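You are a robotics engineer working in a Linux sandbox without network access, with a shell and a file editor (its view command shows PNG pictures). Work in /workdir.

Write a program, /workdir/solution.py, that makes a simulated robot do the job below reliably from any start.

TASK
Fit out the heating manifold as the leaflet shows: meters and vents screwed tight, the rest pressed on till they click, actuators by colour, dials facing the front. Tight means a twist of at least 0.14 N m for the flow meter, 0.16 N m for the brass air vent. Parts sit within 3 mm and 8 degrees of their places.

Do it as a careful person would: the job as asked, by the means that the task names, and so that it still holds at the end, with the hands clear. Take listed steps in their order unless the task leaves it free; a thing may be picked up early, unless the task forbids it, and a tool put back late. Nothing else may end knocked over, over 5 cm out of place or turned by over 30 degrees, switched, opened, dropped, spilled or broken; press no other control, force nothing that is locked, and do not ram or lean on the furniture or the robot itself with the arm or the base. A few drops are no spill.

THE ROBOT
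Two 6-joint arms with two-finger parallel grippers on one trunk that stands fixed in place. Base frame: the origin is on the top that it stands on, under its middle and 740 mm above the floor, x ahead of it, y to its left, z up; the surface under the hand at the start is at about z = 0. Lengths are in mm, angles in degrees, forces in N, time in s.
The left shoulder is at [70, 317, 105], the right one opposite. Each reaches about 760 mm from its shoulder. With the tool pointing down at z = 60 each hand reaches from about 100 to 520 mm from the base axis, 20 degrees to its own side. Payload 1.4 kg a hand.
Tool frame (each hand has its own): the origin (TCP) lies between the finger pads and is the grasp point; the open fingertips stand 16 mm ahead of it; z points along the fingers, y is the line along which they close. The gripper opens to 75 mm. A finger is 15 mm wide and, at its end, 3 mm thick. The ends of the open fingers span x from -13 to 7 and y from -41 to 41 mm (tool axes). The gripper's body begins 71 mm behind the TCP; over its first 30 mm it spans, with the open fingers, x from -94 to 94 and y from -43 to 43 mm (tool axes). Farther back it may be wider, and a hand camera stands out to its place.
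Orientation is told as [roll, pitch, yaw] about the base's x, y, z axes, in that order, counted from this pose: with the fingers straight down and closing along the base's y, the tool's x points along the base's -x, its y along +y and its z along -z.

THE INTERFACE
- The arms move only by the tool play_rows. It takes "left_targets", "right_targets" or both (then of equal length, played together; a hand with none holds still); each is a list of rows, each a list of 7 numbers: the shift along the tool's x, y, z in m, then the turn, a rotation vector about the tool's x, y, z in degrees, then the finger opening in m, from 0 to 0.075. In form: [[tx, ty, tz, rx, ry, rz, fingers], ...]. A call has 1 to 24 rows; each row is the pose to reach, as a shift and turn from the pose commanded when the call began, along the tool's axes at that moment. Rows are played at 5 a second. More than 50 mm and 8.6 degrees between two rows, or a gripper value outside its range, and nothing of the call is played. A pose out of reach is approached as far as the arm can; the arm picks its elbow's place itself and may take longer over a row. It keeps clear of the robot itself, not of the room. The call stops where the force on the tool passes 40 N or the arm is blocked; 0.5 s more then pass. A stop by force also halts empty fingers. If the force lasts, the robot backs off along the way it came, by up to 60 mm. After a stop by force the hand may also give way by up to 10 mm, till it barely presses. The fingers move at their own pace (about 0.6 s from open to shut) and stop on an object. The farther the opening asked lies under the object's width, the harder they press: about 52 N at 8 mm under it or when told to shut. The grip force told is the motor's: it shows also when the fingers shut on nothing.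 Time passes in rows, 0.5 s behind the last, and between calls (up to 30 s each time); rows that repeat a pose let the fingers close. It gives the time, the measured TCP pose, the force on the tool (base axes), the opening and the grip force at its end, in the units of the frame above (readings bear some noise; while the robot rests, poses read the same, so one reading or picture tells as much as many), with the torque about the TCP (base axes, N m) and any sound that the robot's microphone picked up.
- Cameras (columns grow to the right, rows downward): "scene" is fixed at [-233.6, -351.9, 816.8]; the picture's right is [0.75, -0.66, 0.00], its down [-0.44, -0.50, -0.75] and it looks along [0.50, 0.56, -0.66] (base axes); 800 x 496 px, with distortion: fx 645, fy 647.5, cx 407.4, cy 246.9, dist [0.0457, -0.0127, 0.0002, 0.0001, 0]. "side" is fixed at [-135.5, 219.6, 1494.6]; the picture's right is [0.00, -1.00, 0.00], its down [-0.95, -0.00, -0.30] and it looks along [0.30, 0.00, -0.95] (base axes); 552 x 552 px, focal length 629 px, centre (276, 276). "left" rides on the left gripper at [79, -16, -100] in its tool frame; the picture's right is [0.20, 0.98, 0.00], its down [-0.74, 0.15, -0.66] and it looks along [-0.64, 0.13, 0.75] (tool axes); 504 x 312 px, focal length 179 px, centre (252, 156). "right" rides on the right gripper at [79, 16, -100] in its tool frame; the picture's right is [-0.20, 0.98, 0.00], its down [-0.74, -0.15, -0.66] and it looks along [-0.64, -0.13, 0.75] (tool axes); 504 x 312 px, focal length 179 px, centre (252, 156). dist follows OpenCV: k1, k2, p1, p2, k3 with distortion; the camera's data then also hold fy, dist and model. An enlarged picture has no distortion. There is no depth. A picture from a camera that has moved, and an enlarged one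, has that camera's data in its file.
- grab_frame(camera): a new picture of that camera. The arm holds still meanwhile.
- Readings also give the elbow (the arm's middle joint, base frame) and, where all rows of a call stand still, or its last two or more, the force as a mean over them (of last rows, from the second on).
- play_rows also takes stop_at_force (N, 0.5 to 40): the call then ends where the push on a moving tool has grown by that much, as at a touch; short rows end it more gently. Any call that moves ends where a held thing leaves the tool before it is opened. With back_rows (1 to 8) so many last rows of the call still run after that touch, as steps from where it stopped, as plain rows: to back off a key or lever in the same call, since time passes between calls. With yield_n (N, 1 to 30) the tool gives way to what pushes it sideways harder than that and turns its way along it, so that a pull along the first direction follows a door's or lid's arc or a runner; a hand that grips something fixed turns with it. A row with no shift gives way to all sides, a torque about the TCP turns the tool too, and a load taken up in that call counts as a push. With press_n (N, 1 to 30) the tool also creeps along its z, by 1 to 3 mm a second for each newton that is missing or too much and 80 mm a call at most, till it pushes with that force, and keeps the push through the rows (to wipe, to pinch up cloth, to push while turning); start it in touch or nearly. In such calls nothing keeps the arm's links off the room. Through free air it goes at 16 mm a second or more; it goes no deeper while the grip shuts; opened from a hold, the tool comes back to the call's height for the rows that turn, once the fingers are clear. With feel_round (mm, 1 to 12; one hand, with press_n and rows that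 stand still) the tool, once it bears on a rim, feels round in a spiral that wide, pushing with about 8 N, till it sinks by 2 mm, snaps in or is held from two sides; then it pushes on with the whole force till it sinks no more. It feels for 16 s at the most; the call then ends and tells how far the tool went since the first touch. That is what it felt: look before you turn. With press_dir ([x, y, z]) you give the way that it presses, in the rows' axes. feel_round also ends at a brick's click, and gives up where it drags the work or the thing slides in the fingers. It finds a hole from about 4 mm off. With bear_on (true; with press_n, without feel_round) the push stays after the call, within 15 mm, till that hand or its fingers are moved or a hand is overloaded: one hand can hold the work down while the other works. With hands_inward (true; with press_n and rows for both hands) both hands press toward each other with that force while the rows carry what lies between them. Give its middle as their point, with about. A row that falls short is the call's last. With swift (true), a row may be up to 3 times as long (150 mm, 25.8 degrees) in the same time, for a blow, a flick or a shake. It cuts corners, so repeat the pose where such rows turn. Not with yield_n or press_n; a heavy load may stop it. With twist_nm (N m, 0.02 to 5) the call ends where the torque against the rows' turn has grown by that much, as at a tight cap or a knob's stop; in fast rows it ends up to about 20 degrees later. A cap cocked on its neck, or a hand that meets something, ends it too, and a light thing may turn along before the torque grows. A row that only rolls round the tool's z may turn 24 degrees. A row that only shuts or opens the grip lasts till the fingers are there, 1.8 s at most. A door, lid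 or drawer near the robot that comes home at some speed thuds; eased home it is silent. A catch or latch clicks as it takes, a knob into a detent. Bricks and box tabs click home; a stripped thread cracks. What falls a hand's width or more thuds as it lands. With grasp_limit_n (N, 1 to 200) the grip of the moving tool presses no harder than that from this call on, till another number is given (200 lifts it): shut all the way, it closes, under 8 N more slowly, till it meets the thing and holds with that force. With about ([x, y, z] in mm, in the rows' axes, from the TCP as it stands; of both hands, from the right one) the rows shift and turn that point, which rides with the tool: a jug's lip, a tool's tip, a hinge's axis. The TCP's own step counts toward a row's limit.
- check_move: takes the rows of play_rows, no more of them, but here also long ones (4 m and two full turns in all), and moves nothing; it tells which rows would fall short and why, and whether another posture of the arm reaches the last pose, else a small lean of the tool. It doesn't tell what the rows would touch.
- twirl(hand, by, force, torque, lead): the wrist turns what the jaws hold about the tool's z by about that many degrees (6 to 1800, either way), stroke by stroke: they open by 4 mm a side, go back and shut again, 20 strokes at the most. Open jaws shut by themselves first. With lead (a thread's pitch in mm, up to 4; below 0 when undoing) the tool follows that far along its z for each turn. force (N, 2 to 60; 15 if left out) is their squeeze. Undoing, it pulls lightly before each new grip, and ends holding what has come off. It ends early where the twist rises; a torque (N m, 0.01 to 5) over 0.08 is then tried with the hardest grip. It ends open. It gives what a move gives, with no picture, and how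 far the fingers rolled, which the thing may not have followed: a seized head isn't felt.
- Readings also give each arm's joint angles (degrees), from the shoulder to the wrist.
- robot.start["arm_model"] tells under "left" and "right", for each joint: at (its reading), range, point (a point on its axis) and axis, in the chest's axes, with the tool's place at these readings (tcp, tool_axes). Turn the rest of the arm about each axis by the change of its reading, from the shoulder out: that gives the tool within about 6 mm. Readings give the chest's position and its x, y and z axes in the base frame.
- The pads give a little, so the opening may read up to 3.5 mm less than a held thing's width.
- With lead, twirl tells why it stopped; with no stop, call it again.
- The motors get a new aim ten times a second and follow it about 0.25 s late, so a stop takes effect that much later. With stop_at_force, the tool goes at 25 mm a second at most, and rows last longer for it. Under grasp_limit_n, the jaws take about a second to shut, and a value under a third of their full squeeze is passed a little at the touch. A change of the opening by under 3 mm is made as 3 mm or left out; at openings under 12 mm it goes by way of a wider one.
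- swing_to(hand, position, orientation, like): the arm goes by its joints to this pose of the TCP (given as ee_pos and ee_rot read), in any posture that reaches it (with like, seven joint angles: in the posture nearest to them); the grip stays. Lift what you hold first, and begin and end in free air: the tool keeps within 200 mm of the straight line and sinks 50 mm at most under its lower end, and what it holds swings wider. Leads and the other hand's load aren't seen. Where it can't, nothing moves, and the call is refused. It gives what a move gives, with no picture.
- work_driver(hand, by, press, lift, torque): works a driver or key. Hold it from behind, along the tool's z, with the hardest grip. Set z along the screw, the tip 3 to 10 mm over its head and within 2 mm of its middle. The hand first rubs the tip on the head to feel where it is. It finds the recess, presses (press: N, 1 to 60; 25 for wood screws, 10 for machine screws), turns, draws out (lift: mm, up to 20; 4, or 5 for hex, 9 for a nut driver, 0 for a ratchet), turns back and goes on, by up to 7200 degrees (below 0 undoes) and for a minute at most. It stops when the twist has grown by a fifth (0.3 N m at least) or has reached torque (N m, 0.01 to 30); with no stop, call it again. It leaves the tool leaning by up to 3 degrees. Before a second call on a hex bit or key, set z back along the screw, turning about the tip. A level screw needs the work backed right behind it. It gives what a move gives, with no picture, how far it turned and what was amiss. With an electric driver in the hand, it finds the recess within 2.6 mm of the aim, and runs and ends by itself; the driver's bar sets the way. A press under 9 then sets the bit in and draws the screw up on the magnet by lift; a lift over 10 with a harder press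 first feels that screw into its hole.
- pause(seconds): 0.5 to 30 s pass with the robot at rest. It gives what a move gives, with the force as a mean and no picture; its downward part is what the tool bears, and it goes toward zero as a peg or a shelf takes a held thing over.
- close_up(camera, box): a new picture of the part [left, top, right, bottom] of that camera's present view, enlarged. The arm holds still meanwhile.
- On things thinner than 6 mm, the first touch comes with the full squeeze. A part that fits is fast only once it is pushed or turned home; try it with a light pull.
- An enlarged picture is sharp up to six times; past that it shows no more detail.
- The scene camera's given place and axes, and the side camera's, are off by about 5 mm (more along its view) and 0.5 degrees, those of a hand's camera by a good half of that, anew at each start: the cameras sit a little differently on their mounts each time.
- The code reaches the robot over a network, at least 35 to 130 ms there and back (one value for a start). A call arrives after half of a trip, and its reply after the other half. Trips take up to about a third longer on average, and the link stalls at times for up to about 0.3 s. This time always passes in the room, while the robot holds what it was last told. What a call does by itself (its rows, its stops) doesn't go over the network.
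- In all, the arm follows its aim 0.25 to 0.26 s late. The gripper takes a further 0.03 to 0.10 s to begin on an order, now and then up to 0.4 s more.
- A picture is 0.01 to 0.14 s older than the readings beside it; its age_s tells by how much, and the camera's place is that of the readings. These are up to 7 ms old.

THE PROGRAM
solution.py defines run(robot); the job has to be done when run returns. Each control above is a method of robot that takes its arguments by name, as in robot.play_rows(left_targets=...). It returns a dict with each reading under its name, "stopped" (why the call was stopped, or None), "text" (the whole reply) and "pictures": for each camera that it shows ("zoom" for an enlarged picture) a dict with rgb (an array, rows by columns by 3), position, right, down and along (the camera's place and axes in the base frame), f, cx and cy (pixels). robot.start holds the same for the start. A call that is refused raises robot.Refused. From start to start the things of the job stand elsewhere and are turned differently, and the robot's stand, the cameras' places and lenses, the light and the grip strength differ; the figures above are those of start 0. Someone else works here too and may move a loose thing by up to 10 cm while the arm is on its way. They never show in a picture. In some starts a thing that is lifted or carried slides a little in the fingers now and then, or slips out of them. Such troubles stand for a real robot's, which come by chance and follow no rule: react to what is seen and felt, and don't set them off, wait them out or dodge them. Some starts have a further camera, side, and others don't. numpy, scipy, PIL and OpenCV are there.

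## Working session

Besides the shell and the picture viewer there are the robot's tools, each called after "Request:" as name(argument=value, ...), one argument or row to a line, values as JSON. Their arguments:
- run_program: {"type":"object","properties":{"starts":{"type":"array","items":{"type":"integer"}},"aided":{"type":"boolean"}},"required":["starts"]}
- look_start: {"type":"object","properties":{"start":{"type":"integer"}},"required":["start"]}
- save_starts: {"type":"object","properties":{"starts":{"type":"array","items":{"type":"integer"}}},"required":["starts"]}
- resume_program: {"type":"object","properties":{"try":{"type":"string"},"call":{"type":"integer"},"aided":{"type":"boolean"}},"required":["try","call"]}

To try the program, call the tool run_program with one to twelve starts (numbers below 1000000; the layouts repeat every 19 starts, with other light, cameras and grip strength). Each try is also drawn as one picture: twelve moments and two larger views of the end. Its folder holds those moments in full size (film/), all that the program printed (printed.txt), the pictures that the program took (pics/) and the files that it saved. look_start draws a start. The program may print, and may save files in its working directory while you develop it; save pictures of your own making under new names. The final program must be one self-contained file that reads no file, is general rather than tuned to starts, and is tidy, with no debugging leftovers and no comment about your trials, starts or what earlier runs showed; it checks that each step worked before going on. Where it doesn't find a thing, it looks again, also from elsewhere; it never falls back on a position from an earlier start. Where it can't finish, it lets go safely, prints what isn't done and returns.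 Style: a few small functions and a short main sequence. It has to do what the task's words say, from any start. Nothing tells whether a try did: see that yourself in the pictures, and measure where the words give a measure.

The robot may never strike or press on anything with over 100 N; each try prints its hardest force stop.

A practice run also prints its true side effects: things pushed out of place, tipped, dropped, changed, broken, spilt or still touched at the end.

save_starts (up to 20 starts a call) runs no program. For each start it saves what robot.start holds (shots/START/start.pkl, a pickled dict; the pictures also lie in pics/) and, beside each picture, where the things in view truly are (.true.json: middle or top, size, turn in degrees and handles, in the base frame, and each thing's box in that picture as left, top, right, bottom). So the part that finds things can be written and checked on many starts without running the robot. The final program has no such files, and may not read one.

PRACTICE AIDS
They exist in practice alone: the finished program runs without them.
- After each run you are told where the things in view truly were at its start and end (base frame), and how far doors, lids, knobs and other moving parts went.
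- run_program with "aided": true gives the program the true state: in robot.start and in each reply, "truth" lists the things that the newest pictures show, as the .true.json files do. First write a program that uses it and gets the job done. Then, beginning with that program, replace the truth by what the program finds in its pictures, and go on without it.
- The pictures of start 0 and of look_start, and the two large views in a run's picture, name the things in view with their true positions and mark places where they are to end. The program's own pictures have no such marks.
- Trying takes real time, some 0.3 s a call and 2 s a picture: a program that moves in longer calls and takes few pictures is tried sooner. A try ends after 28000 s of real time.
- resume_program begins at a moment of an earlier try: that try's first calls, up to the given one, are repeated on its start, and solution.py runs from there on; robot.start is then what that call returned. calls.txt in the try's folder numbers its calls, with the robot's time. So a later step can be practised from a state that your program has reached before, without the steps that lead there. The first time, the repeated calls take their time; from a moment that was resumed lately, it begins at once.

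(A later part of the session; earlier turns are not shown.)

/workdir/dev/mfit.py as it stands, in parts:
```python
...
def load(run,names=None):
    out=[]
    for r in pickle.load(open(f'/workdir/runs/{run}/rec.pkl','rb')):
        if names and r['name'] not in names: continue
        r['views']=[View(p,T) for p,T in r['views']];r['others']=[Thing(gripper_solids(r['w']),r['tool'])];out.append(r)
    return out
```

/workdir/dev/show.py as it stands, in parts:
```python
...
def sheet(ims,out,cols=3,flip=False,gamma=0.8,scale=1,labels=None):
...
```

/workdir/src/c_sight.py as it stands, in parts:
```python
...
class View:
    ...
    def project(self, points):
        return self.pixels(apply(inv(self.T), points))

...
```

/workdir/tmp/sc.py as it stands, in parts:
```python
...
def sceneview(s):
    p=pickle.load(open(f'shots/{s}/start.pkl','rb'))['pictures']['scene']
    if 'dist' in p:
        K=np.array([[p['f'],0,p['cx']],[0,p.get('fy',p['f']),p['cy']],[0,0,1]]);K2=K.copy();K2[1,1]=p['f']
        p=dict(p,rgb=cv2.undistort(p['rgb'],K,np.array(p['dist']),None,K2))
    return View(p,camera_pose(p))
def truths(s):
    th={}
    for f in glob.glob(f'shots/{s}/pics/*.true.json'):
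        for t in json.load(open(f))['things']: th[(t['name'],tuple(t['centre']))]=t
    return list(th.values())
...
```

```bash
cd /workdir && cat src/c_sight.py src/d_arm.py
```

```text
from b_shape import *
# ---------------------------------------------------------------- fitting shapes to pictures


class View:
    """A picture with its camera's pose."""

    def __init__(self, picture, T):
        self.rgb, self.T, self.f = picture["rgb"], T, picture["f"]
        self.centre = np.array([picture["cx"], picture["cy"]])
        self.size = np.array(self.rgb.shape[1::-1])
        self.smooth = cv2.GaussianBlur(self.rgb.astype(np.float32), (0, 0), 0.8)

    def pixels(self, in_camera):
        return in_camera[..., :2] / np.maximum(in_camera[..., 2:], 1e-3) * self.f + self.centre

    def project(self, points):
        return self.pixels(apply(inv(self.T), points))

    def shows(self, pixels, border=3):
        return ((pixels > border) & (pixels < self.size - border)).all(-1)

    def onto(self, pixels, height):
        """Where the rays through these pixels meet a level plane."""
        rays = np.insert((np.asarray(pixels) - self.centre) / self.f, 2, 1, axis=-1) @ self.T[:3, :3].T
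        return self.T[:3, 3] + rays * (height - self.T[2, 3]) / np.minimum(rays[..., 2:], -1e-3)


def camera_pose(picture):
    return pose(np.array([picture["right"], picture["down"], picture["along"]]).T, picture["position"])


def sample(image, pixels):
    pixels = (pixels - 0.5).astype(np.float32)
    return cv2.remap(image, pixels[..., 0], pixels[..., 1], cv2.INTER_LINEAR, borderMode=cv2.BORDER_REPLICATE)


def tone(rgb):
    """Log colour in which brightness counts less than hue."""
    log = np.log(np.asarray(rgb, np.float32) + 6)
    return log - 0.65 * log.mean(-1, keepdims=True)


TONES = {paint: tone(rgb) for paint, rgb in PAINTS.items()}


def passes(body, eye, rays):
    gap = body.middle - eye
    along = rays @ gap
    return np.nonzero((gap @ gap - along ** 2 < body.radius ** 2) & (along > -body.radius))[0]


def cast(things, eye, points):
    """The first solid on each ray from the eye through the points (or None), and its distance."""
    first, depth = np.full(len(points), None), np.full(len(points), np.inf)
    directions = unit(points - eye)
    for thing in things:
        start, rays = apply(inv(thing.T), eye), directions @ thing.T[:3, :3]
        near = passes(thing, start, rays)
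        for solid in thing.solids if len(near) else ():
            k = near[passes(solid, start, rays[near])]
            if len(k):
                rate = rays[k] @ solid.planes[:, :3].T + 1e-12
                reach = -(solid.planes[:, :3] @ start + solid.planes[:, 3]) / rate
                enter = np.where(rate < 0, reach, 0).max(1)
                hit = (enter < np.where(rate >= 0, reach, np.inf).min(1)) & (enter < depth[k])
                first[k[hit]], depth[k[hit]] = solid, enter[hit]
    return first, depth


def silhouette(solid, eye, step):
    """Points along a solid's outline, and their outward normals."""
    front, back = (faces @ np.r_[eye, 1] > 0 for faces in solid.edge_faces)
    a, b = (solid.points[ends[front != back]] for ends in solid.edge_ends)
    lengths = norm(np.cross(b - a, unit(a - eye)), axis=1)
    marks = np.arange(step / 2, lengths.sum(), step)
    k = np.searchsorted(np.cumsum(lengths), marks)
    points = b[k] + (a - b)[k] * ((np.cumsum(lengths)[k] - marks) / lengths[k])[:, None]
    normals = unit(np.cross((b - a)[k], points - eye))
    return points, normals * np.sign(((points - solid.middle) * normals).sum(1))[:, None]


def outline(thing, eye, step, others=()):
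    """A thing's visible edges, in its own frame: points, normals and the change of tone across them."""
    solids = [s for s in thing.solids if s.paint != "steel"]
    pieces = [silhouette(s, apply(inv(thing.T), eye), step) for s in solids]
    points, normals = (np.vstack(column) for column in zip(*pieces))
    owner = np.repeat(solids, [len(p) for p, _ in pieces])
    scene = [thing, *others]
    inner, _ = cast(scene, eye, apply(thing.T, points - 0.15 * normals))
    outer, depth = cast(scene, eye, apply(thing.T, points + 0.7 * normals))
    _, cover = cast(others, eye, apply(thing.T, points + 2 * normals))
    contrast = np.array([TONES[a.paint] - TONES[b.paint if b else "table"] for a, b in zip(owner, outer)])
    mirrors = np.array([solid.paint == "mirror" for solid in owner])
    keep = (inner == owner) & (contrast.any(1) | mirrors) & (cover > norm(apply(thing.T, points) - eye, axis=1) + 3)
    return points[keep], normals[keep], (unit(contrast) * ~mirrors[:, None])[keep]


def along_contrast(change, contrast):
    """How much of a change of tone is the expected one; where none is expected, any change counts."""
    return np.where(contrast.any(-1), (change * contrast).sum(-1), norm(change, axis=-1))


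def edge_offsets(view, pixels, across, contrast, reach):
    """How far along `across` the picture's edge lies from each pixel, and how strong it is."""
    steps = np.arange(-reach - 1.5, reach + 1.6, 0.5)
    line = pixels[:, None] + across[:, None] * steps[:, None]
    profile = sum(sample(view.smooth, line + across[:, None, ::-1] * (k, -k)) for k in (-1.5, 0, 1.5)) / 3
    a, b, steps = profile[:, :-4], profile[:, 4:], steps[2:-2]
    change = (a - b) / ((a + b) / 2 + 12 + 0.15 * (a + b).mean(-1, keepdims=True))
    strength = along_contrast(change - 0.65 * change.mean(-1, keepdims=True), contrast[:, None])
    peak = (strength * np.exp(-0.5 * (steps / reach) ** 2))[:, 1:-1].argmax(1) + 1
    before, best, after = (strength[np.arange(len(peak)), peak + k] for k in (-1, 0, 1))
    fine = 0.5 * (before - after) / np.minimum(before - 2 * best + after, -1e-6)
    return steps[peak] + 0.5 * np.clip(fine, -1, 1), np.maximum(best, 0)


def rate_poses(view, thing, poses, blur, others=(), step=4):
    """How well each of some poses near the thing's own puts its outline on the picture's edges."""
    points, normals, contrast = outline(thing, view.T[:3, 3], step, others)
    if len(points) < 5:
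        return np.zeros(len(poses))
    spread = normals * blur / view.f * norm(apply(thing.T, points) - view.T[:3, 3], axis=1, keepdims=True)
    image, scores = tone(cv2.GaussianBlur(view.smooth, (0, 0), blur / 1.5)), []
    for batch in np.array_split(inv(view.T) @ poses, len(poses) // 300 + 1):
        inner, outer = (view.pixels((points + k * spread) @ batch[:, :3, :3].transpose(0, 2, 1) + batch[:, None, :3, 3])
                        for k in (-1, 1))
        change = along_contrast(sample(image, inner) - sample(image, outer), contrast)
        scores.append((np.tanh(change / 0.3) * view.shows(inner)).mean(1))
    return np.concatenate(scores)


def edge_terms(view, T, edges, reach):
    """For the edge points in a view: slope by the pose, offset, trust and tolerance (pixels)."""
    to_camera = inv(view.T) @ T
    seen = view.shows(view.pixels(apply(to_camera, edges[0])))
    if seen.sum() < 5:
        return np.zeros((0, 9))
    points, normals, contrast = (column[seen] for column in edges)
    pixels = view.pixels(apply(to_camera, points))
    across = (view.pixels(apply(to_camera, points + 0.1 * normals)) - pixels) / 0.1
    gain = norm(across, axis=1, keepdims=True)
    reach = max(1.5, reach * np.median(gain))
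    offset, strength = edge_offsets(view, pixels, across / gain, contrast, reach)
    slope = np.c_[normals, np.radians(np.cross(points, normals))] * gain
    return np.c_[slope, offset, np.clip(strength / 0.08, 0, 1), np.full(len(offset), max(0.7, reach / 4))]


def refine(views, thing, reaches, spread, others=(), step=2):
    """Moves a thing's outline onto the edges in the views, seeking ever less far (reaches, mm).

    spread is how far its pose may be off along and about its own axes. Gives the pose, its information
    matrix and the share of the outline that lies on an edge.
    """
    fitted, prior = Thing(thing.solids, thing.T), np.diag(1.0 / np.square(spread))
    for reach in reaches:
        eyes = {tuple(view.T[:3, 3]) for view in views}
        edges = {eye: outline(fitted, np.array(eye), step, others) for eye in eyes}
        terms = np.vstack([edge_terms(view, fitted.T, edges[tuple(view.T[:3, 3])], reach) for view in views])
        if len(terms) < 12:
            return thing.T, prior, 0.0
        slope, (offset, trust, tolerance) = terms[:, :6], terms[:, 6:].T
        back, move = to_twist(inv(fitted.T) @ thing.T), np.zeros(6)
        for power in (0.3, 1, 1, 1, 1, 1):
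            weight = 0.1 * trust / tolerance ** 2 / (1 + ((offset - slope @ move) / tolerance) ** 2) ** power
            information = slope.T @ (slope * weight[:, None])
            move = np.linalg.solve(information + prior, slope.T @ (weight * offset) + prior @ back)
        fitted.T = fitted.T @ from_twist(move)
    return fitted.T, information, np.mean((abs(offset - slope @ move) < 1.5) & (trust > 0.6))
from c_sight import *
# ---------------------------------------------------------------- the arms

DOWN = pose(np.diag([-1.0, 1, -1]))
LOWEST, HIGHEST = np.array([[-148, -88, 2, -88, 2, -118], [173, 118, 175, 88, 178, 118]])
FRICTION = np.array([0.3, 0.45, 0.6, 0.6, 0.5, 0.6])
WRIST = np.array([(0, 0, 0, 48), (55, 0, -74, 38)], float)
FOREARM = np.array([(x, 0, 55, 42) for x in (0, 50, 100, 150, 200)], float)


def links(side, q):
    """The frames of an arm's links and its tool, seen from its foot; side is 1 right and -1 left."""
    q = np.moveaxis(q, -1, 0)
    frames = [shift(z=105) @ rz(side * q[0])]
    for joint in (shift(20) @ ry(q[1]), shift(z=264) @ ry(q[2] - 90), shift(245, 0, 60) @ ry(q[3] - 90),
                  shift(z=-74) @ rx(side * (90 - q[4])), rz(-side * q[5]), shift(-44, 0, -166.3) @ DOWN):
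        frames.append(frames[-1] @ joint)
    return frames


def solve_joints(side, T):
    """The joint angles that put the tool at T, seen from the arm's foot; NaN where it is too far."""
    x, y, z = np.moveaxis(apply(T, (-44, 0, -166.3)), -1, 0)
    azimuth = np.arctan2(y, x)
    M = rz(-np.degrees(azimuth)) @ T @ DOWN
    pitch, roll, yaw = (np.arctan2(M[..., 0, 2], M[..., 2, 2]), np.arcsin(np.clip(M[..., 1, 2], -1, 1)),
                        np.arctan2(M[..., 1, 0], M[..., 1, 1]))
    out, up = np.hypot(x, y) - 20 + 74 * np.sin(pitch), z - 105 + 74 * np.cos(pitch)
    bend = (out ** 2 + up ** 2 - 264 ** 2 - 252.24 ** 2) / (2 * 264 * 252.24)
    bend = np.arccos(np.where(abs(bend) < 1, bend, np.nan))
    shoulder = np.arctan2(out, up) - np.arctan2(252.24 * np.sin(bend), 264 + 252.24 * np.cos(bend))
    elbow = bend + np.radians(13.76)
    wrist = (pitch - shoulder - elbow) % (2 * np.pi) - np.pi
    return np.degrees(np.stack([side * azimuth, shoulder, elbow, wrist, np.pi / 2 + side * roll, -side * yaw], -1))


def reserve(q):
    """How far a posture keeps from the joints' limits."""
    return np.nan_to_num(np.minimum(q - LOWEST, HIGHEST - q).min(-1), nan=-99)


def between(A, B, mm=30, degrees=7):
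    """Evenly spaced poses after A up to B."""
    twist = to_twist(inv(A) @ B)
    count = int(np.ceil(max(norm(twist[:3]) / mm, norm(twist[3:]) / degrees, 1)))
    return [A @ from_twist(twist * k / count) for k in range(1, count + 1)]


class Arm:
    """One arm. Its poses are true ones: `error` holds how its foot, joints and camera differ from the readings."""

    def __init__(self, robot, name):
        self.robot, self.name, self.side = robot, name, 1 if name == "right" else -1
        self.foot = shift(60, -300 * self.side)
        self.error, self.opening, self.held = np.zeros(18), 75.0, None
        self.take(robot.start)
        self.aim = self.q.copy()
        self.lens = robot.start["pictures"][name]
        self.mount = inv(self.as_read(self.q)) @ camera_pose(self.lens)

    def take(self, reply):
        turn = Rotation.from_euler("xyz", reply[self.name + "_ee_rot"], degrees=True).as_matrix()
        self.q = solve_joints(self.side, inv(self.foot) @ pose(turn, reply[self.name + "_ee_pos"]) @ DOWN)
        self.reply, self.width = reply, reply[self.name + "_width"]

    def as_read(self, q):
        return self.foot @ links(self.side, q)[-1]

    def tool(self, q=None, error=None):
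        q, error = self.q if q is None else q, self.error if error is None else error
        return self.foot @ from_twist(error[:6]) @ links(self.side, q + error[6:12])[-1]

    def camera(self, q=None, error=None):
        return self.tool(q, error) @ self.mount @ from_twist((self.error if error is None else error)[12:])

    def joints(self, T):
        """The joint readings at a true tool pose."""
        return solve_joints(self.side, inv(self.foot @ from_twist(self.error[:6])) @ T) - self.error[6:12]

    def balls(self, q, opening):
        """Balls that fill the hand, its camera, the wrist and the forearm in some postures."""
        frames = [self.foot @ from_twist(self.error[:6]) @ F for F in links(self.side, q + self.error[6:12])]
        hand = np.r_[finger_balls(opening), HAND, [(*self.mount[:3, 3], 19)]]
        return np.concatenate([balls_at(frames[6], hand), balls_at(frames[3], WRIST), balls_at(frames[2], FOREARM)], -2)

    def play(self, postures, opening=None, **options):
        """Plays rows of joint angles; tells whether they ran to their end."""
        self.opening = self.opening if opening is None else opening
        for k in range(0, len(postures), 24):
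            start = inv(self.as_read(self.aim))
            rows = [[*twist[:3] / 1000, *twist[3:], self.opening / 1000]
                    for twist in (to_twist(start @ self.as_read(q)) for q in postures[k:k + 24])]
            self.take(self.robot.play_rows(**{self.name + "_targets": rows}, **options))
            self.aim = postures[k:k + 24][-1]
            if self.reply["stopped"] or "press_n" in options:
                self.aim = self.q.copy()
            if self.reply["stopped"]:
                return False
        return True

    def rest(self):
        """Makes the commanded pose the one that the arm stands at."""
        self.take(self.robot.swing_to(hand=self.name, position=self.reply[self.name + "_ee_pos"],
                                      orientation=self.reply[self.name + "_ee_rot"]))
        self.aim = self.q.copy()

    def swing(self, q):
        """Goes to a posture with all joints moving evenly."""
        poses = [self.as_read(p) for p in np.linspace(self.aim, q, 13)]
        steps = np.array([to_twist(inv(a) @ b) for a, b in zip(poses, poses[1:])])
        count = 12 * max(norm(steps[:, :3], axis=1).max() / 45, norm(steps[:, 3:], axis=1).max() / 8)
        return self.play(list(np.linspace(self.aim, q, int(count) + 2)[1:]))

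    def line(self, T, mm=30, degrees=7, **options):
        return self.play([self.joints(p) for p in between(self.tool(self.aim), T, mm, degrees)], **options)

    def settle(self, T, within=0.8, point=(0, 0, 0), tries=8):
        """Works against the joints' friction till a point of the hand is where T has it."""
        goal = self.joints(T)
        for _ in range(tries):
            miss = goal - self.q
            if norm(apply(self.tool(), point) - apply(T, point)) < within and abs(miss).max() < 1:
                break
            lead = np.sign(miss) * np.maximum(np.sign(miss) * (self.aim - self.q), 0.7 * FRICTION)
            self.play([np.where(abs(miss) > 0.1, goal + lead, self.aim)])

    def grip(self, opening, force=200):
        self.play([self.aim], opening, grasp_limit_n=force)

    def gripper(self):
        return Thing(gripper_solids(self.width), self.tool())

    def look(self):
        return View(self.robot.grab_frame(camera=self.name)["pictures"][self.name], self.camera())

    def zoom(self, points, margin=10):
        """An enlarged view of these points; None if none of them is in sight."""
        whole = View(self.lens, self.camera())
        pixels = whole.project(points)
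        pixels = pixels[whole.shows(pixels)]
        if not len(pixels):
            return None
        low, high = pixels.min(0) - margin, pixels.max(0) + margin
        size = whole.size * np.clip(((high - low) / whole.size).max(), 1 / 6, 1)
        corner = np.clip((low + high - size) / 2, 0, whole.size - size)
        reply = self.robot.close_up(camera=self.name, box=[int(v) for v in (*corner, *(corner + size))])
        return View(reply["pictures"]["zoom"], whole.T)
```

```bash
cd /workdir && cat dev/xp.py dev/show.py tmp/sc.py tmp/trk.py
```

```text
"""experiment helpers on start 0"""
import sys,pickle
sys.path[:0]=['/workdir/src','/workdir/dev']
from d_arm import *
from show import sheet
np.set_printoptions(precision=1,suppress=True,linewidth=200)
def tool(p,azim=0,lean=0,roll=0): return shift(*p)@rz(azim)@ry(-lean)@rz(roll)@DOWN
def arms0(robot):
    err=pickle.load(open('/workdir/tmp/err0.pkl','rb'));out={}
    st=robot.start
    if 'left' not in st.get('pictures',{}):
        st['pictures']={h:robot.grab_frame(camera=h)['pictures'][h] for h in('left','right')}
    for h in('left','right'):
        a=out[h]=Arm(robot,h);a.error=err[h];a.rest()
    return out
M0=shift(284.64,234.73)
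MAN=bar_solids(0)+bar_solids(1)+label_solids(ZONES)
def draw(view,things,others=(),step=1.5):
    im=view.rgb.copy()
    for t in things:
        P,N,E=outline(t,view.T[:3,3],step,[o for o in list(things)+list(others) if o is not t])
        for u in view.project(apply(t.T,P)):
            if abs(u).max()<2000: cv2.circle(im,tuple(((u-0.5)*16).astype(int).tolist()),12,(0,255,255),-1,cv2.LINE_AA,4)
    return im
def go(a,T):
    q=a.joints(T);assert reserve(q)>0,q
    return a.swing(q)
def said(a):
    return ' | '.join(l for l in a.reply['text'].split('\n') if l and not l.startswith(('left_','right_','chest','time')) and 'joints allow' not in l)+f" t={a.reply['time']} F={a.reply[a.name+'_ft_force']} tq={a.reply[a.name+'_wrist_torque']} w={a.width} g={a.reply[a.name+'_grasp_force']}"
REC=[]
def rec(name,a,views,**kw):
    REC.append(dict(name=name,h=a.name,tool=a.tool(),w=a.width,views=[(dict(rgb=v.rgb,f=v.f,cx=v.centre[0],cy=v.centre[1]),v.T) for v in views],**kw));pickle.dump(REC,open('rec.pkl','wb'))
def corners(t): return apply(t.T,np.vstack([s.points for s in t.solids]))
def see(a,t,reaches,spread,others=(),name='see'):
    v=a.zoom(corners(t));T0=t.T
    t.T,_,sup=refine([v],t,reaches,spread,[a.gripper(),*others],1)
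    print(name,to_twist(inv(T0)@t.T),round(sup,2));rec(name,a,[v],T=t.T,T0=T0);IMS.append(draw(v,[t],[a.gripper(),*others]))
IMS=[]
def dump(): sheet(IMS,'my.png',4,True,scale=0.9)
def pick(a,t,T,opening,others=(),up=45,force=200):
    go(a,shift(z=up)@T);T0=t.T
    see(a,t,[4,3,2,1,0.7],[4,4,3,.3,.3,5],others,'before')
    T=t.T@inv(T0)@T
    a.line(shift(z=15)@T,opening=opening);a.settle(shift(z=15)@T,1.5);a.line(T,8);a.settle(T,1.5)
    a.grip(0,force);G=inv(a.tool())@t.T;print('grip',said(a),to_twist(G))
    a.line(shift(z=up)@T,10);t.T=a.tool()@G
    see(a,t,[3,2,1,0.7],[2,2,2,3,3,3],others,'held')
    return inv(a.tool())@t.T
def hover(a,t,G,man,slot,T,others=(),gap=10,up=50):
    """T: tool pose with the part at slot"""
    spin=inv(man.T@slot)@T@G;spin=rz(heading(spin[:3,0]))
    go(a,shift(z=up)@T);a.line(shift(z=gap)@T)
    t.T=a.tool()@G
    vs=[a.zoom(apply(man.T@slot,box((-50,50),(-70,70),(-20,20))),0),a.look()];T0=man.T
    man.T,_,sup=refine(vs,man,[5,3,2,1,0.7],[4,4,4,.4,.4,.4],[a.gripper(),t,*others],2);print('man',to_twist(inv(T0)@man.T),round(sup,2),apply(man.T,slot[:3,3])-apply(T0,slot[:3,3]))
    rec('man',a,vs,T=man.T);IMS.append(draw(vs[0],[man],[a.gripper(),t],2))
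    see(a,t,[2,1,0.7],[1,1,1,2,2,2],[man,*others],'hover');G=inv(a.tool())@t.T
    T=man.T@slot@spin@inv(G)
    a.settle(shift(z=4)@T,0.7,G[:3,3]);print('settled',to_twist(inv(man.T@slot@spin)@a.tool()@G),a.reply['time'])
    return T,G

def about(A,deg): return A@rz(deg)@inv(A)
def down(a): return (-a.tool(a.aim)[2,:3]).tolist()
def arc(a,A,T,d0,d1,step=7,**kw):
    n=int(np.ceil(abs(d1-d0)/step))
    return a.play([a.joints(about(A,d)@T) for d in np.linspace(d0,d1,n+1)[1:]],**kw)
def truth(a,name,near):
    r=a.robot.grab_frame(camera=a.name);L=[t for t in r.get('truth',[]) if name in t['name']]
    if not L: return None
    t=min(L,key=lambda t:norm(np.array(t['centre'])-near));return t['centre'],t['yaw'],t['tilt']
def viewq(b,p,cond=lambda T,C:True,dist=(120,220),n=30000):
    rng=np.random.default_rng(0)
    for k in range(n):
        q=rng.uniform(LOWEST+5,HIGHEST-5);q[0]=rng.uniform(-90,90);T=b.tool(q)
        if T[2,3]<170 or T[2,2]>-0.2: continue
        C=b.camera(q);x=apply(inv(C),p)
        if C[2,3]>160 and dist[0]<x[2]<dist[1] and abs(x[0]/x[2])<0.8 and -0.75<x[1]/x[2]<-0.25 and cond(T,C): return q
def scene(robot,p,size=130):
    pic=pickle.load(open('/workdir/shots/0/start.pkl','rb'))['pictures']['scene'];v=View(pic,camera_pose(pic));u,w=v.project(p)
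    im=robot.close_up(camera='scene',box=[int(u-size/2),int(w-size*.31),int(u+size/2),int(w+size*.31)])['pictures']['zoom']['rgb']
    IMS.append(cv2.resize(im,(504,312),interpolation=cv2.INTER_AREA)[::-1,::-1])
def descend(a,T,lead,up=12,mm=3,**kw):
    """from up above T straight down to T, joints led by lead"""
    top=shift(z=up)@T
    a.play([a.joints(p)+lead for p in between(a.tool(a.aim-lead),top,6)]+[a.joints(top)+lead])
    return a.play([a.joints(p)+lead for p in between(top,T,mm)],**kw)
def aim(a,T,point,lead=np.zeros(6),within=0.5):
    for k in range(4):
        descend(a,T,lead);miss=apply(T,point)-apply(a.tool(),point);print(' miss',miss)
        if norm(miss[:2])<within and abs(miss[2])<1.5: break
        lead=lead+(a.joints(T)-a.q)*(1 if k==0 else 0.7)
    return lead
def pick2(a,t,T,opening,others=(),up=45,force=200):
    go(a,shift(z=up+40)@T);a.line(shift(z=up)@T,opening=opening);T0=t.T
    see(a,t,[4,3,2,1,0.7],[4,4,3,.3,.3,5],others,'before')
    T=t.T@inv(T0)@T
    lead=aim(a,shift(z=20)@T,(0,0,0),within=1)
    a.play([a.joints(p)+lead for p in between(shift(z=20)@T,T,4)]);print('at',to_twist(inv(T)@a.tool()))
    a.grip(0,force);G=inv(a.tool())@t.T;print('grip',said(a),to_twist(G))
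    a.line(shift(z=up)@T,10);t.T=a.tool()@G
    see(a,t,[3,2,1,0.7],[2,2,2,3,3,3],others,'held')
    return inv(a.tool())@t.T
def hover2(a,t,G,man,slot,T,others=(),gap=5,up=50,off=(0,0,0)):
    """slot: part's pose at the rim; T: tool pose for it"""
    spin=inv(man.T@slot)@T@G;spin=rz(heading(spin[:3,0]))
    go(a,shift(z=up)@T);descend(a,shift(z=gap+5)@T,0)
    t.T=a.tool()@G;lead=a.aim-a.q
    vs=[a.zoom(apply(man.T@slot,box((-50,50),(-70,70),(-20,20))),0),a.look()];T0=man.T
    man.T,_,sup=refine(vs,man,[5,3,2,1,0.7],[4,4,4,.4,.4,.4],[a.gripper(),t,*others],2);print('man',to_twist(inv(T0)@man.T),round(sup,2),apply(man.T,slot[:3,3])-apply(T0,slot[:3,3]))
    rec('man',a,vs,T=man.T);IMS.append(draw(vs[0],[man],[a.gripper(),t],2))
    see(a,t,[2,1,0.7],[1,1,1,2,2,2],[man,*others],'hover');G=inv(a.tool())@t.T
    T=shift(*off)@man.T@slot@spin@inv(G)
    lead=aim(a,shift(z=gap)@T,G[:3,3],lead)
    return T,G,lead
def through(a,T,lead,z0,z1,mm=3,**kw):
    return a.play([a.joints(p)+lead for p in between(shift(z=z0)@T,shift(z=z1)@T,mm)],**kw)

TABLE=Thing([Solid('table',box((-100,800),(-1200,1200),(-50,0)))],np.eye(4))
def offline():
    class R: start=pickle.load(open('/workdir/shots/0/start.pkl','rb'))
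    E=pickle.load(open('/workdir/tmp/err0.pkl','rb'));A={h:Arm(R,h) for h in E}
    for h in E:A[h].error=E[h]
    return A
def chk(a,T,opening,things,ups=(0,20,50)):
    q=a.joints(shift(z=np.array(ups,float))@T)
    return round(reserve(q).min()),(round(clearance([TABLE,*things],a.balls(q,opening)).min(),1) if reserve(q).min()>-99 else None)
lie=lambda x,y,yaw:shift(x,y,7.3)@rz(yaw)@ry(90)@rz(180)@shift(z=-51)
def find(a,d,x0,y0,w0):
    d.T=lie(x0,y0,w0);v=a.look()
    P=np.array([lie(x0+x,y0+y,w0+w) for x in range(-12,13,2) for y in range(-12,13,2) for w in range(-20,21,4)])
    d.T=P[rate_poses(v,d,P,2).argmax()]
    see(a,d,[4,3,2,1,0.7],[2,4,4,5,.3,.3],name='dial')
import numpy as np,cv2
def sheet(ims,out,cols=3,flip=False,gamma=0.8,scale=1,labels=None):
    H=max(i.shape[0] for i in ims);W=max(i.shape[1] for i in ims)
    M=np.zeros((H*((len(ims)+cols-1)//cols),W*min(cols,len(ims)),3),np.uint8)
    for k,i in enumerate(ims):
        if i.ndim==2: i=np.dstack([i]*3)
        i=(255*(np.clip(i,0,255)/255)**gamma).astype(np.uint8)
        if flip: i=i[::-1,::-1]
        i=np.ascontiguousarray(i)
        cv2.putText(i,str(labels[k] if labels else k),(3,14),0,0.5,(255,255,0))
        M[(k//cols)*H:(k//cols)*H+i.shape[0],(k%cols)*W:(k%cols)*W+i.shape[1]]=i
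    if scale!=1: M=cv2.resize(M,None,fx=scale,fy=scale,interpolation=cv2.INTER_AREA if scale<1 else cv2.INTER_CUBIC)
    cv2.imwrite(out,M[...,::-1])
import sys,json,glob;sys.path.insert(0,'/workdir/dev')
from xp import *
def sceneview(s):
    p=pickle.load(open(f'shots/{s}/start.pkl','rb'))['pictures']['scene']
    if 'dist' in p:
        K=np.array([[p['f'],0,p['cx']],[0,p.get('fy',p['f']),p['cy']],[0,0,1]]);K2=K.copy();K2[1,1]=p['f']
        p=dict(p,rgb=cv2.undistort(p['rgb'],K,np.array(p['dist']),None,K2))
    return View(p,camera_pose(p))
def truths(s):
    th={}
    for f in glob.glob(f'shots/{s}/pics/*.true.json'):
        for t in json.load(open(f))['things']: th[(t['name'],tuple(t['centre']))]=t
    return list(th.values())
if __name__=='__main__':
  out={};ims=[]
  for s in range(19):
    v=sceneview(s);best=[]
    for y0 in range(-300,301,150):
        man=Thing(MAN,shift(290,y0));x,y,w=grid(range(240,345,5),range(y0-75,y0+75,5),range(-12,13,3));P=shift(x,y)@rz(w)
        sc=rate_poses(v,man,P,1.5,step=6);best.append((sc.max(),P[sc.argmax()]))
    sc,T=max(best,key=lambda b:b[0]);man.T=T
    T,_,sup=refine([v],man,[6,4,3],[10,10,.5,.05,.05,3]);out[s]=T
    print(s,round(sc,2),round(sup,2),T[:2,3],round(heading(T[:3,0]),1))
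  pickle.dump(out,open('tmp/mans.pkl','wb'))
import sys,pickle,time; sys.path.insert(0,'dev');sys.path.insert(0,'tmp')
from mot import *
from fitmodel import *
import ba1
np.set_printoptions(precision=2,suppress=True,linewidth=200)
par,_=pickle.load(open('tmp/ba1.pkl','rb'));par.update(mr=12.5,ur=10,uz=34)
solids=[Solid(p,c) for p,c in ba1.build(par)]
M=pose(p=(277,237,0))
grid=np.array([(a,b,c) for a in np.arange(-12,12.1,1) for b in np.arange(-9,9.1,1) for c in (-6,-3,0,3,6)])
dR=np.array([pose(R) for R in Rot.from_rotvec(grid,degrees=True).as_matrix()])
for run in sys.argv[1:]:
    out=pickle.load(open(f'runs/{run}/out.pkl','rb'));res=[];ims=[]
    for o in out:
        t=time.time()
        C=cam_T(o['pics'][0]);views=[View(p,C) for p in o['pics']]
        fp=[apply(read_pose(o['r'],o['h']),p) for p in finger_pts(75)]
        H=C@dR@inv(C)@M
        sc=search(views[0],solids,M,H,3)
        T=H[sc.argmax()]
        T,info,sup=refine(views[:1],solids,T,[12,10,8,6,4],[30]*3+[6]*3,fp,4)
        dbg=[]
        T,info,sup=refine(views[1:],solids,T,[4,3,2,1.5,1,0.7],[30]*3+[6]*3,fp,2,dbg)
        Ct=inv(T)@C;D=inv(C)@M@Ct
        print(o['h'],grid[sc.argmax()],round(sc.max(),2),round(sup,2),D[:3,3],Rot.from_matrix(D[:3,:3]).as_rotvec(degrees=True),round(time.time()-t,1)) if sup<0.6 or len(res)%12==0 else 0
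        res.append(dict(h=o['h'],r=o['r'],C=C,Ct=Ct,info=info,sup=sup,q0=o['q0'],q=o['q']))
        if len(res)%6==0: ims.append(draw([dict(pics=o['pics'][1:],dbg=dbg)])[0])
    pickle.dump(res,open(f'tmp/{run}.pkl','wb'))
sheet(ims,'tmp/a.png',3,True)
```

View /workdir/start0/pics/000_scene.png

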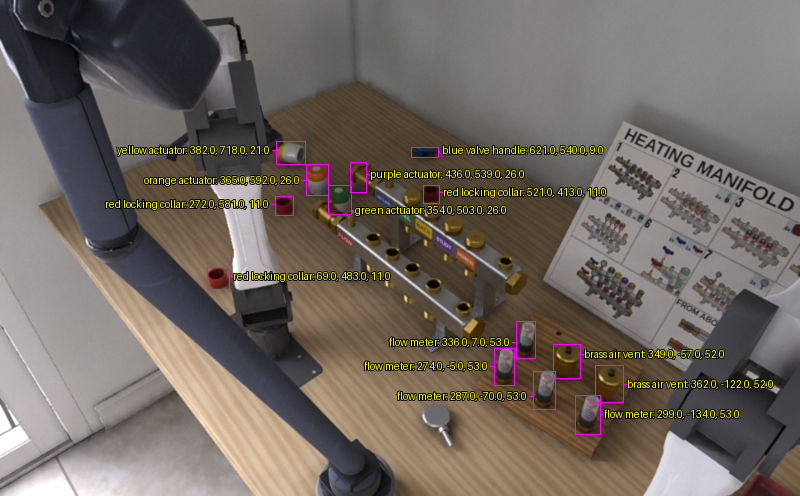

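```bash
cd /workdir && ls shots/0 shots/0/pics && python -c "
import json
d=json.load(open('shots/0/pics/'+sorted(__import__('os').listdir('shots/0/pics'))[-1]));print(json.dumps(d)[:1800])
" && cat > tmp/l2.py <<'E'
import sys;sys.path.insert(0,'tmp')
from sc import *
mans=pickle.load(open('tmp/mans.pkl','rb'))
for s in (0,4,9):
    print(s,mans[s][:2,3])
    for t in sorted(truths(s),key=lambda t:t['name']): print('  ',t['name'],t['centre'],t.get('size'),t['yaw'],t['tilt'])
E
python tmp/l2.py
```

```text
shots/0:
pics
start.pkl

shots/0/pics:
000_left.json
000_left.png
000_left.true.json
000_right.json
000_right.png
000_right.true.json
000_scene.json
000_scene.png
000_scene.true.json
000_side.json
000_side.png
000_side.true.json
{"time_s": 0.0, "things": [{"name": "flow meter", "centre": [274.0, -5.0, 53.0], "size": [25.0, 25.0, 70.0], "yaw": -79.0, "tilt": 0, "foot_top_z": [18.0, 88.0], "box": [364, 287, 377, 302]}, {"name": "flow meter", "centre": [287.0, -70.0, 53.0], "size": [25.0, 25.0, 70.0], "yaw": -79.0, "tilt": 0, "foot_top_z": [18.0, 88.0], "box": [390, 281, 404, 297]}, {"name": "flow meter", "centre": [299.0, -134.0, 53.0], "size": [25.0, 25.0, 70.0], "yaw": -79.0, "tilt": 0, "foot_top_z": [18.0, 88.0], "box": [417, 276, 431, 292]}, {"name": "flow meter", "centre": [336.0, 7.0, 53.0], "size": [25.0, 25.0, 70.0], "yaw": -79.0, "tilt": 0, "foot_top_z": [18.0, 88.0], "box": [358, 261, 370, 277]}, {"name": "red locking collar", "centre": [272.0, 581.0, 11.0], "size": [33.0, 33.0, 22.0], "yaw": 39.0, "tilt": 0, "foot_top_z": [0.0, 22.0]}, {"name": "red locking collar", "centre": [69.0, 483.0, 11.0], "size": [33.0, 33.0, 22.0], "yaw": -146.0, "tilt": 0, "foot_top_z": [0.0, 22.0], "box": [156, 374, 172, 390]}, {"name": "red locking collar", "centre": [278.0, 741.0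, 11.0], "size": [33.0, 33.0, 22.0], "yaw": 90.0, "tilt": 0, "foot_top_z": [0.0, 22.0], "box": [55, 291, 71, 303]}, {"name": "red locking collar", "centre": [521.0, 413.0, 11.0], "size": [33.0, 33.0, 22.0], "yaw": 2.0, "tilt": 0, "foot_top_z": [0.0, 22.0], "box": [194, 197, 208, 213]}, {"name": "brass air vent", "centre": [349.0, -57.0, 52.0], "size": [34.0, 34.0, 65.0], "yaw": -79.0, "tilt": 0, "foot_top_z": [19.0, 84.0], "box": [383, 255, 400, 272]}, {"name": "brass air vent", "centre": [362.0, -122.0, 52.0], "size": [34.0, 34.0, 65.0], "yaw": -79.0, "tilt": 0, "foot_top_z": [19.0, 84.0], "box": [410, 250, 426, 267]}, {"name": "green actuator", "centre": [354.0, 503.0, 26.0], "size": [42.0, 42.0, 52.0], "yaw": -101.0, "tilt": 0, 
0 [282.2 246.5]
   blue valve handle [621.0, 540.0, 9.0] [60.0, 18.0, 23.0] 140.0 90
   brass air vent [349.0, -57.0, 52.0] [34.0, 34.0, 65.0] -79.0 0
   brass air vent [362.0, -122.0, 52.0] [34.0, 34.0, 65.0] -79.0 0
   flow meter [274.0, -5.0, 53.0] [25.0, 25.0, 70.0] -79.0 0
   flow meter [287.0, -70.0, 53.0] [25.0, 25.0, 70.0] -79.0 0
   flow meter [299.0, -134.0, 53.0] [25.0, 25.0, 70.0] -79.0 0
   flow meter [336.0, 7.0, 53.0] [25.0, 25.0, 70.0] -79.0 0
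   green actuator [354.0, 503.0, 26.0] [42.0, 42.0, 52.0] -101.0 0
   orange actuator [365.0, 592.0, 26.0] [42.0, 42.0, 52.0] -108.0 0
   purple actuator [436.0, 539.0, 26.0] [42.0, 42.0, 52.0] -75.0 0
   red locking collar [272.0, 581.0, 11.0] [33.0, 33.0, 22.0] 39.0 0
   red locking collar [69.0, 483.0, 11.0] [33.0, 33.0, 22.0] -146.0 0
   red locking collar [278.0, 741.0, 11.0] [33.0, 33.0, 22.0] 90.0 0
   red locking collar [521.0, 413.0, 11.0] [33.0, 33.0, 22.0] 2.0 0
   red valve handle [143.0, 505.0, 9.0] [60.0, 18.0, 23.0] -176.0 90
   yellow actuator [382.0, 718.0, 21.0] [42.0, 42.0, 52.0] 117.0 90
4 [304.2 -33.2]
   blue valve handle [454.0, 230.0, 9.0] [60.0, 18.0, 23.0] 3.0 90
   brass air vent [328.0, -312.0, 52.0] [34.0, 34.0, 65.0] -96.0 0
   brass air vent [321.0, -377.0, 52.0] [34.0, 34.0, 65.0] -96.0 0
   dial thermometer [128.0, -161.0, 7.0] [40.0, 15.0, 71.0] 109.0 91
   flow meter [271.0, -240.0, 53.0] [25.0, 25.0, 70.0] -96.0 0
   flow meter [264.0, -305.0, 53.0] [25.0, 25.0, 70.0] -96.0 0
   flow meter [257.0, -371.0, 53.0] [25.0, 25.0, 70.0] -96.0 0
   flow meter [334.0, -246.0, 53.0] [25.0, 25.0, 70.0] -96.0 0
   green actuator [353.0, 279.0, 26.0] [42.0, 42.0, 52.0] -112.0 0
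   orange actuator [338.0, 365.0, 26.0] [42.0, 42.0, 52.0] -88.0 0
   purple actuator [464.0, 293.0, 21.0] [42.0, 42.0, 52.0] -12.0 90
   red locking collar [103.0, 119.0, 11.0] [33.0, 33.0, 22.0] -7.0 0
   red locking collar [446.0, 363.0, 11.0] [33.0, 33.0, 22.0] 126.0 0
   red locking collar [676.0, 324.0, 11.0] [33.0, 33.0, 22.0] 119.0 0
   red valve handle [484.0, 67.0, 9.0] [60.0, 18.0, 23.0] -25.0 90
   yellow actuator [374.0, 435.0, 21.0] [42.0, 42.0, 52.0] -69.0 90
9 [ 280.7 -265. ]
   blue valve handle [517.0, -13.0, 9.0] [60.0, 18.0, 23.0] 90.0 90
   brass air vent [321.0, -532.0, 52.0] [34.0, 34.0, 65.0] -89.0 0
   brass air vent [322.0, -598.0, 52.0] [34.0, 34.0, 65.0] -89.0 0
   flow meter [256.0, -467.0, 53.0] [25.0, 25.0, 70.0] -89.0 0
   flow meter [257.0, -533.0, 53.0] [25.0, 25.0, 70.0] -89.0 0
   flow meter [258.0, -599.0, 53.0] [25.0, 25.0, 70.0] -89.0 0
   flow meter [320.0, -466.0, 53.0] [25.0, 25.0, 70.0] -89.0 0
   green actuator [299.0, 12.0, 21.0] [42.0, 42.0, 52.0] -58.0 90
   orange actuator [437.0, -10.0, 26.0] [42.0, 42.0, 52.0] -57.0 0
   purple actuator [463.0, 62.0, 26.0] [42.0, 42.0, 52.0] -95.0 0
   red locking collar [575.0, 149.0, 11.0] [33.0, 33.0, 22.0] -100.0 0
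   red locking collar [98.0, -151.0, 11.0] [33.0, 33.0, 22.0] -160.0 0
   red locking collar [159.0, -154.0, 11.0] [33.0, 33.0, 22.0] -27.0 0
   red locking collar [94.0, 38.0, 11.0] [33.0, 33.0, 22.0] -70.0 0
   red valve handle [232.0, 226.0, 9.0] [60.0, 18.0, 23.0] 9.0 90
   yellow actuator [375.0, 172.0, 21.0] [42.0, 42.0, 52.0] 10.0 90
```

```bash
cd /workdir && cat > tmp/l3.py <<'E'
import sys;sys.path.insert(0,'tmp')
from sc import *
mans=pickle.load(open('tmp/mans.pkl','rb'))
ims=[];L=[0,1,4,3,18,9]
for s in L:
    v=sceneview(s);M=mans[s]
    X,Y=np.meshgrid(np.arange(560,-340,-2.),np.arange(800,-900,-2.),indexing='ij')
    P=np.dstack([X+M[0,3],Y+M[1,3],0*X]);px=v.project(P.reshape(-1,3)).reshape(*X.shape,2).astype(np.float32)
    im=cv2.remap(v.rgb,px[...,0]-.5,px[...,1]-.5,cv2.INTER_LINEAR)
    for x in range(-300,560,100):
        for y in range(-800,800,100): cv2.circle(im,((800-y)//2,(560-x)//2),3 if x==0 and y==0 else 1,(0,255,255),-1)
    ims.append(im)
sheet(ims,'tmp/a.png',2,labels=L)
E
python tmp/l3.py
```

```text
(no output)
```

View /workdir/tmp/a.png

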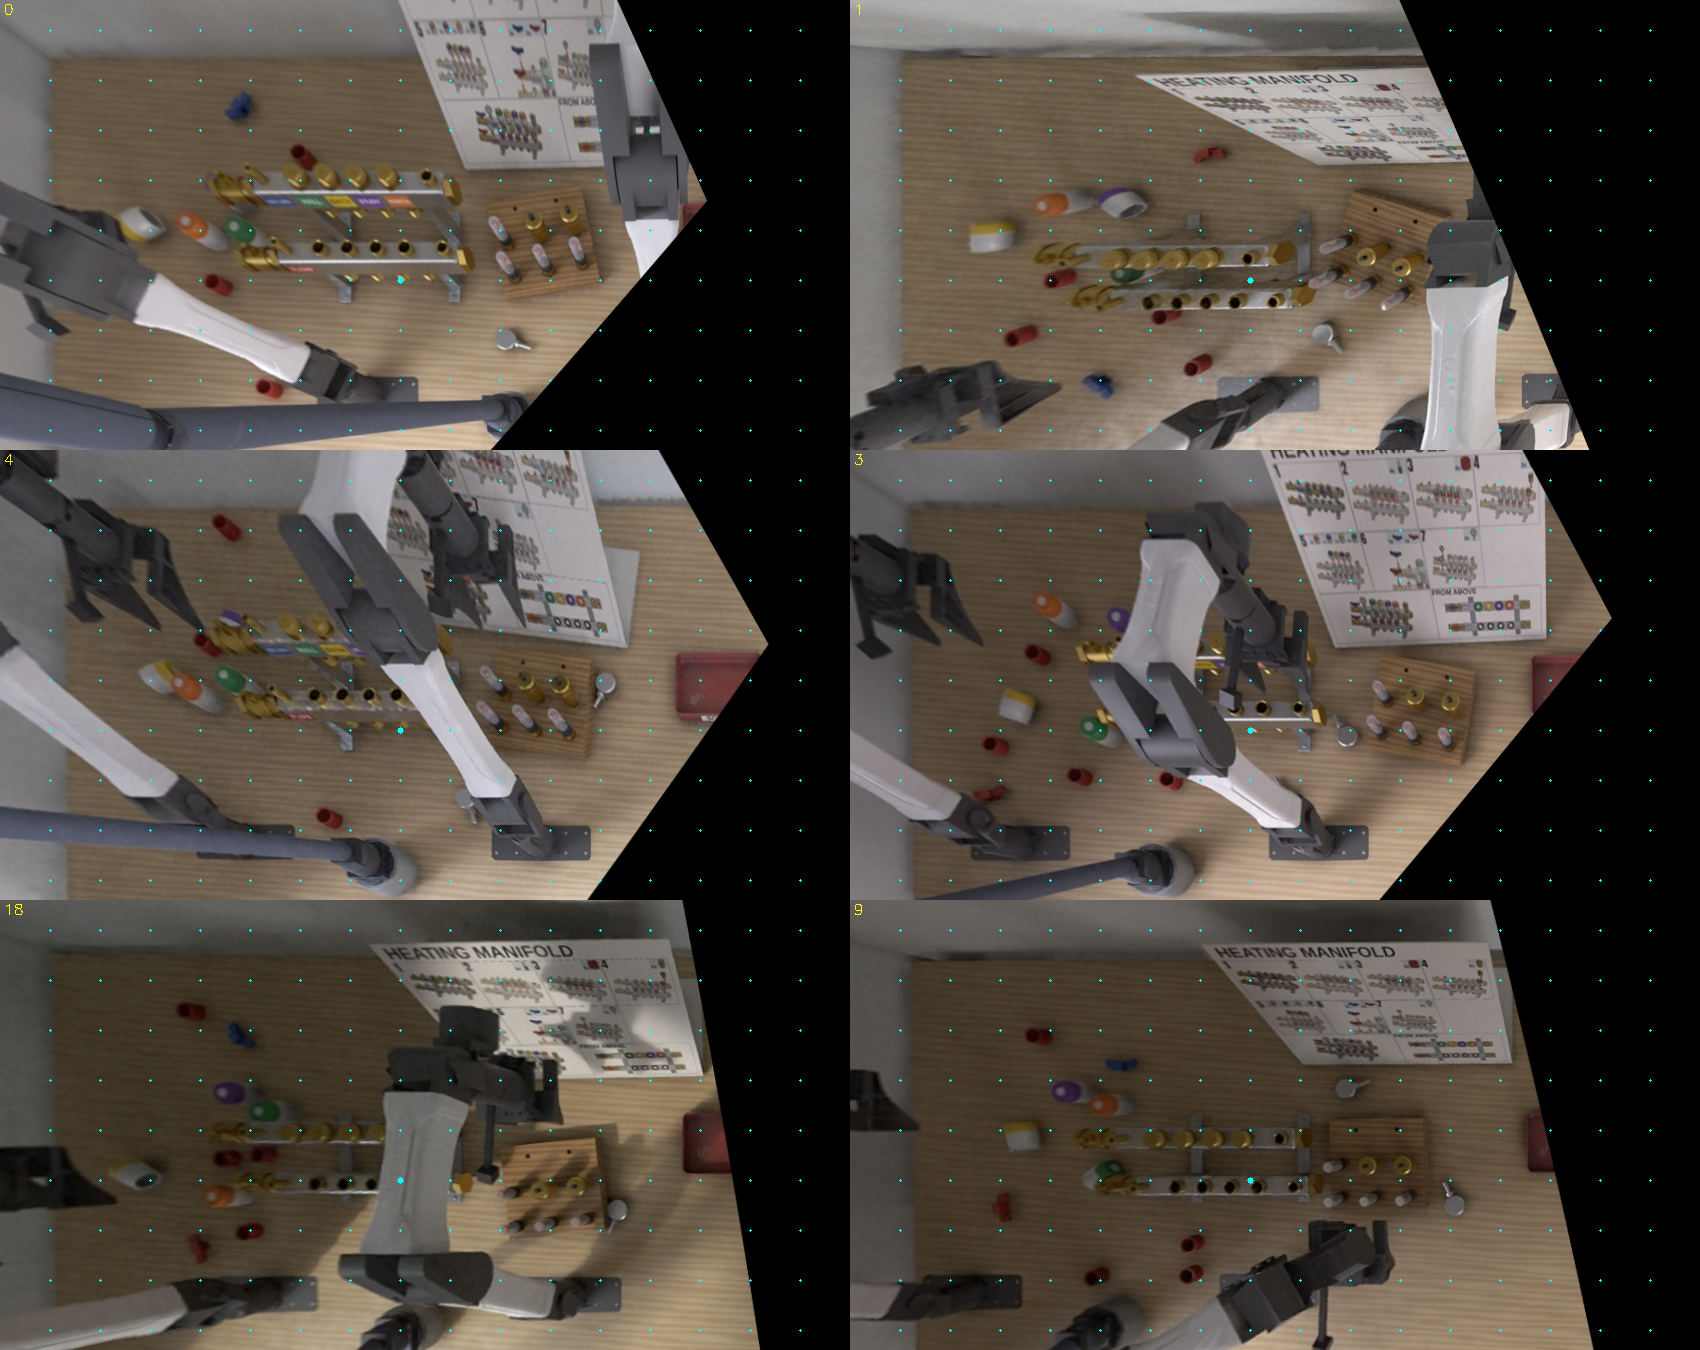

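```bash
cd /workdir && cat > tmp/l4.py <<'E'
import sys;sys.path.insert(0,'tmp')
from sc import *
mans=pickle.load(open('tmp/mans.pkl','rb'))
# corners read off the rectified views (rel x, rel y): bottom-left, bottom-right, top-left, top-right
C={9:[(560-2*(1063-900),800-2*(1304-850)),(560-2*(1063-900),800-2*(1511-850)),(560-2*(945-900),800-2*(1201-850)),(560-2*(943-900),800-2*(1488-850))],
   18:[None,(560-2*(1075-900),800-2*703),(560-2*(945-900),800-2*369),(560-2*(939-900),800-2*670)]}
for s,c in C.items():
    v=sceneview(s);M=mans[s];eye=v.T[:3,3]-M[:3,3];print(s,c,eye)
    for z in (180,200,220,240,260,280):
        print(z,[(np.r_[p,0]+(eye-np.r_[p,0])*z/eye[2]) for p in c[2:]])
for s in range(19):
    st=pickle.load(open(f'shots/{s}/start.pkl','rb'));print(s,np.array(st['pictures']['scene']['position']),np.array(st['left_ee_pos']),np.array(st['right_ee_pos']),mans[s][:2,3], np.array(st['arm_model']['left'].get('joints',[{}])[0].get('point',0)) if 0 else '')
print({k:(v if k!='pictures' else list(v)) for k,v in st.items() if k not in('text','arm_model')}.keys())
print(json.dumps(st['arm_model']['left'])[:400])
E
python tmp/l4.py
```

```text
9 [(234, -108), (234, -522), (470, 98), (474, -476)] [ 129.3 -653.9  962.1]
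180 [array([406.3, -42.7, 180. ]), array([ 409.5, -509.3,  180. ])]
200 [array([399.2, -58.3, 200. ]), array([ 402.4, -513. ,  200. ])]
220 [array([392.1, -73.9, 220. ]), array([ 395.2, -516.7,  220. ])]
240 [array([385. , -89.6, 240. ]), array([ 388. , -520.4,  240. ])]
260 [array([ 377.9, -105.2,  260. ]), array([ 380.9, -524.1,  260. ])]
280 [array([ 370.9, -120.8,  280. ]), array([ 373.7, -527.8,  280. ])]
18 [None, (210, -606), (470, 62), (482, -540)] [  56.4 -773.7  922.2]
180 [array([ 389.3, -101.1,  180. ]), array([ 398.9, -585.6,  180. ])]
200 [array([ 380.3, -119.2,  200. ]), array([ 389.7, -590.7,  200. ])]
220 [array([ 371.3, -137.4,  220. ]), array([ 380.5, -595.7,  220. ])]
240 [array([ 362.4, -155.5,  240. ]), array([ 371.2, -600.8,  240. ])]
260 [array([ 353.4, -173.6,  260. ]), array([ 362. , -605.9,  260. ])]
280 [array([ 344.4, -191.7,  280. ]), array([ 352.8, -610.9,  280. ])]
0 [-233.6 -351.9  816.8] [160.5 537.1 153.3] [ 396.9 -296.   119.3] [282.2 246.5] 
1 [ 606.5 -534.9  800.5] [162.1 541.6 142. ] [ 398.8 -295.2  119.1] [274.7 344. ] 
2 [ 365.2 -518.1 1009. ] [159.8 536.5 115. ] [ 398.1 -294.5  119.6] [294.1 240.1] 
3 [-142.1 -746.4  980.1] [396.5 295.6 118.1] [ 306.2 -295.1  124. ] [ 291.6 -169. ] 
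4 [-380.1 -886.2  987.4] [396.9 295.4 116.3] [ 397.5 -295.6  122.7] [304.2 -33.2] 
5 [-82.9 823.3 905.2] [166.5 538.3 119.7] [ 398.  -295.3  118.8] [278.6 235.2] 
6 [  546.8 -1068.5   737. ] [396.  295.2 118.1] [ 160.6 -543.3  123.5] [ 287.7 -261.7] 
7 [  89.7 -993.9  898. ] [398.2 295.6 118.3] [ 160.1 -543.   123.5] [ 280.5 -265.2] 
8 [ 560.7 -537.5  856.1] [162.7 541.5 125.3] [ 397.3 -294.9  119.3] [285.4 230. ] 
9 [ 410.  -918.9  961.9] [397.  295.2 124.2] [ 162.6 -541.2  126.2] [ 280.7 -265. ] 
10 [ 531.4 -451.2  983.5] [157.9 538.4 130.1] [ 399.  -295.1  126.3] [284.6 225.3] 
11 [  518.6 -1429.6  1409.9] [398.4 295.5 114.2] [ 161.1 -543.   123.6] [ 264.9 -156.9] 
12 [  427.3 -1003.7   982.2] [397.8 295.  124.3] [  85.4 -641.4  126.4] [ 287.3 -270.5] 
13 [-142.6 -671.8 1257.5] [ 86.1 640.8 118.5] [ 397.5 -295.   119.7] [279.1 230.3] 
14 [ 468.  -950.3 1374.7] [397.9 295.4 122.3] [ 198.6 -527.   122.4] [ 291.6 -178.9] 
15 [ 395.3 -967.4  861.2] [397.1 295.7 118.6] [ 160.1 -543.   123.3] [ 284.2 -173.4] 
16 [-304.2 -906.8  834.1] [397.8 295.4 106.7] [ 305.6 -296.1  124.2] [ 281.1 -267.2] 
17 [ 533.5 -519.8  894.1] [162.3 541.9 112.9] [ 396.7 -295.5  119.7] [282.1 239.6] 
18 [ 355.2 -728.5  922.2] [255.4 480.  125.6] [ 396.8 -295.   119.7] [298.8  45.2] 
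dict_keys(['stopped', 'time', 'left_ee_pos', 'left_ee_rot', 'left_ft_force', 'left_wrist_torque', 'left_width', 'left_grasp_force', 'left_joint angles', 'left_elbow', 'right_ee_pos', 'right_ee_rot', 'right_ft_force', 'right_wrist_torque', 'right_width', 'right_grasp_force', 'right_joint angles', 'right_elbow', 'chest position', 'chest axes', 'pictures'])
{"at": [-36.92, 5.34, 0.0, 98.77, 75.23, 90.19, -36.56], "range": [[-148.0, 173.0], [-88.0, 118.0], [0.0, 0.0], [2.0, 175.0], [-88.0, 88.0], [2.0, 178.0], [-118.0, 118.0]], "point": [[60.0, 300.0, -40.9], [76.0, 312.0, 0.0], [76.0, 312.0, 0.0], [95.6, 326.8, 262.9], [297.3, 478.3, 261.3], [329.5, 502.5, 187.8], [298.2, 479.2, 152.0]], "axis": [[0.0, 0.0, -1.0], [-0.6007, 0.7995, 0.0], [0.0, 0.0, 0
```

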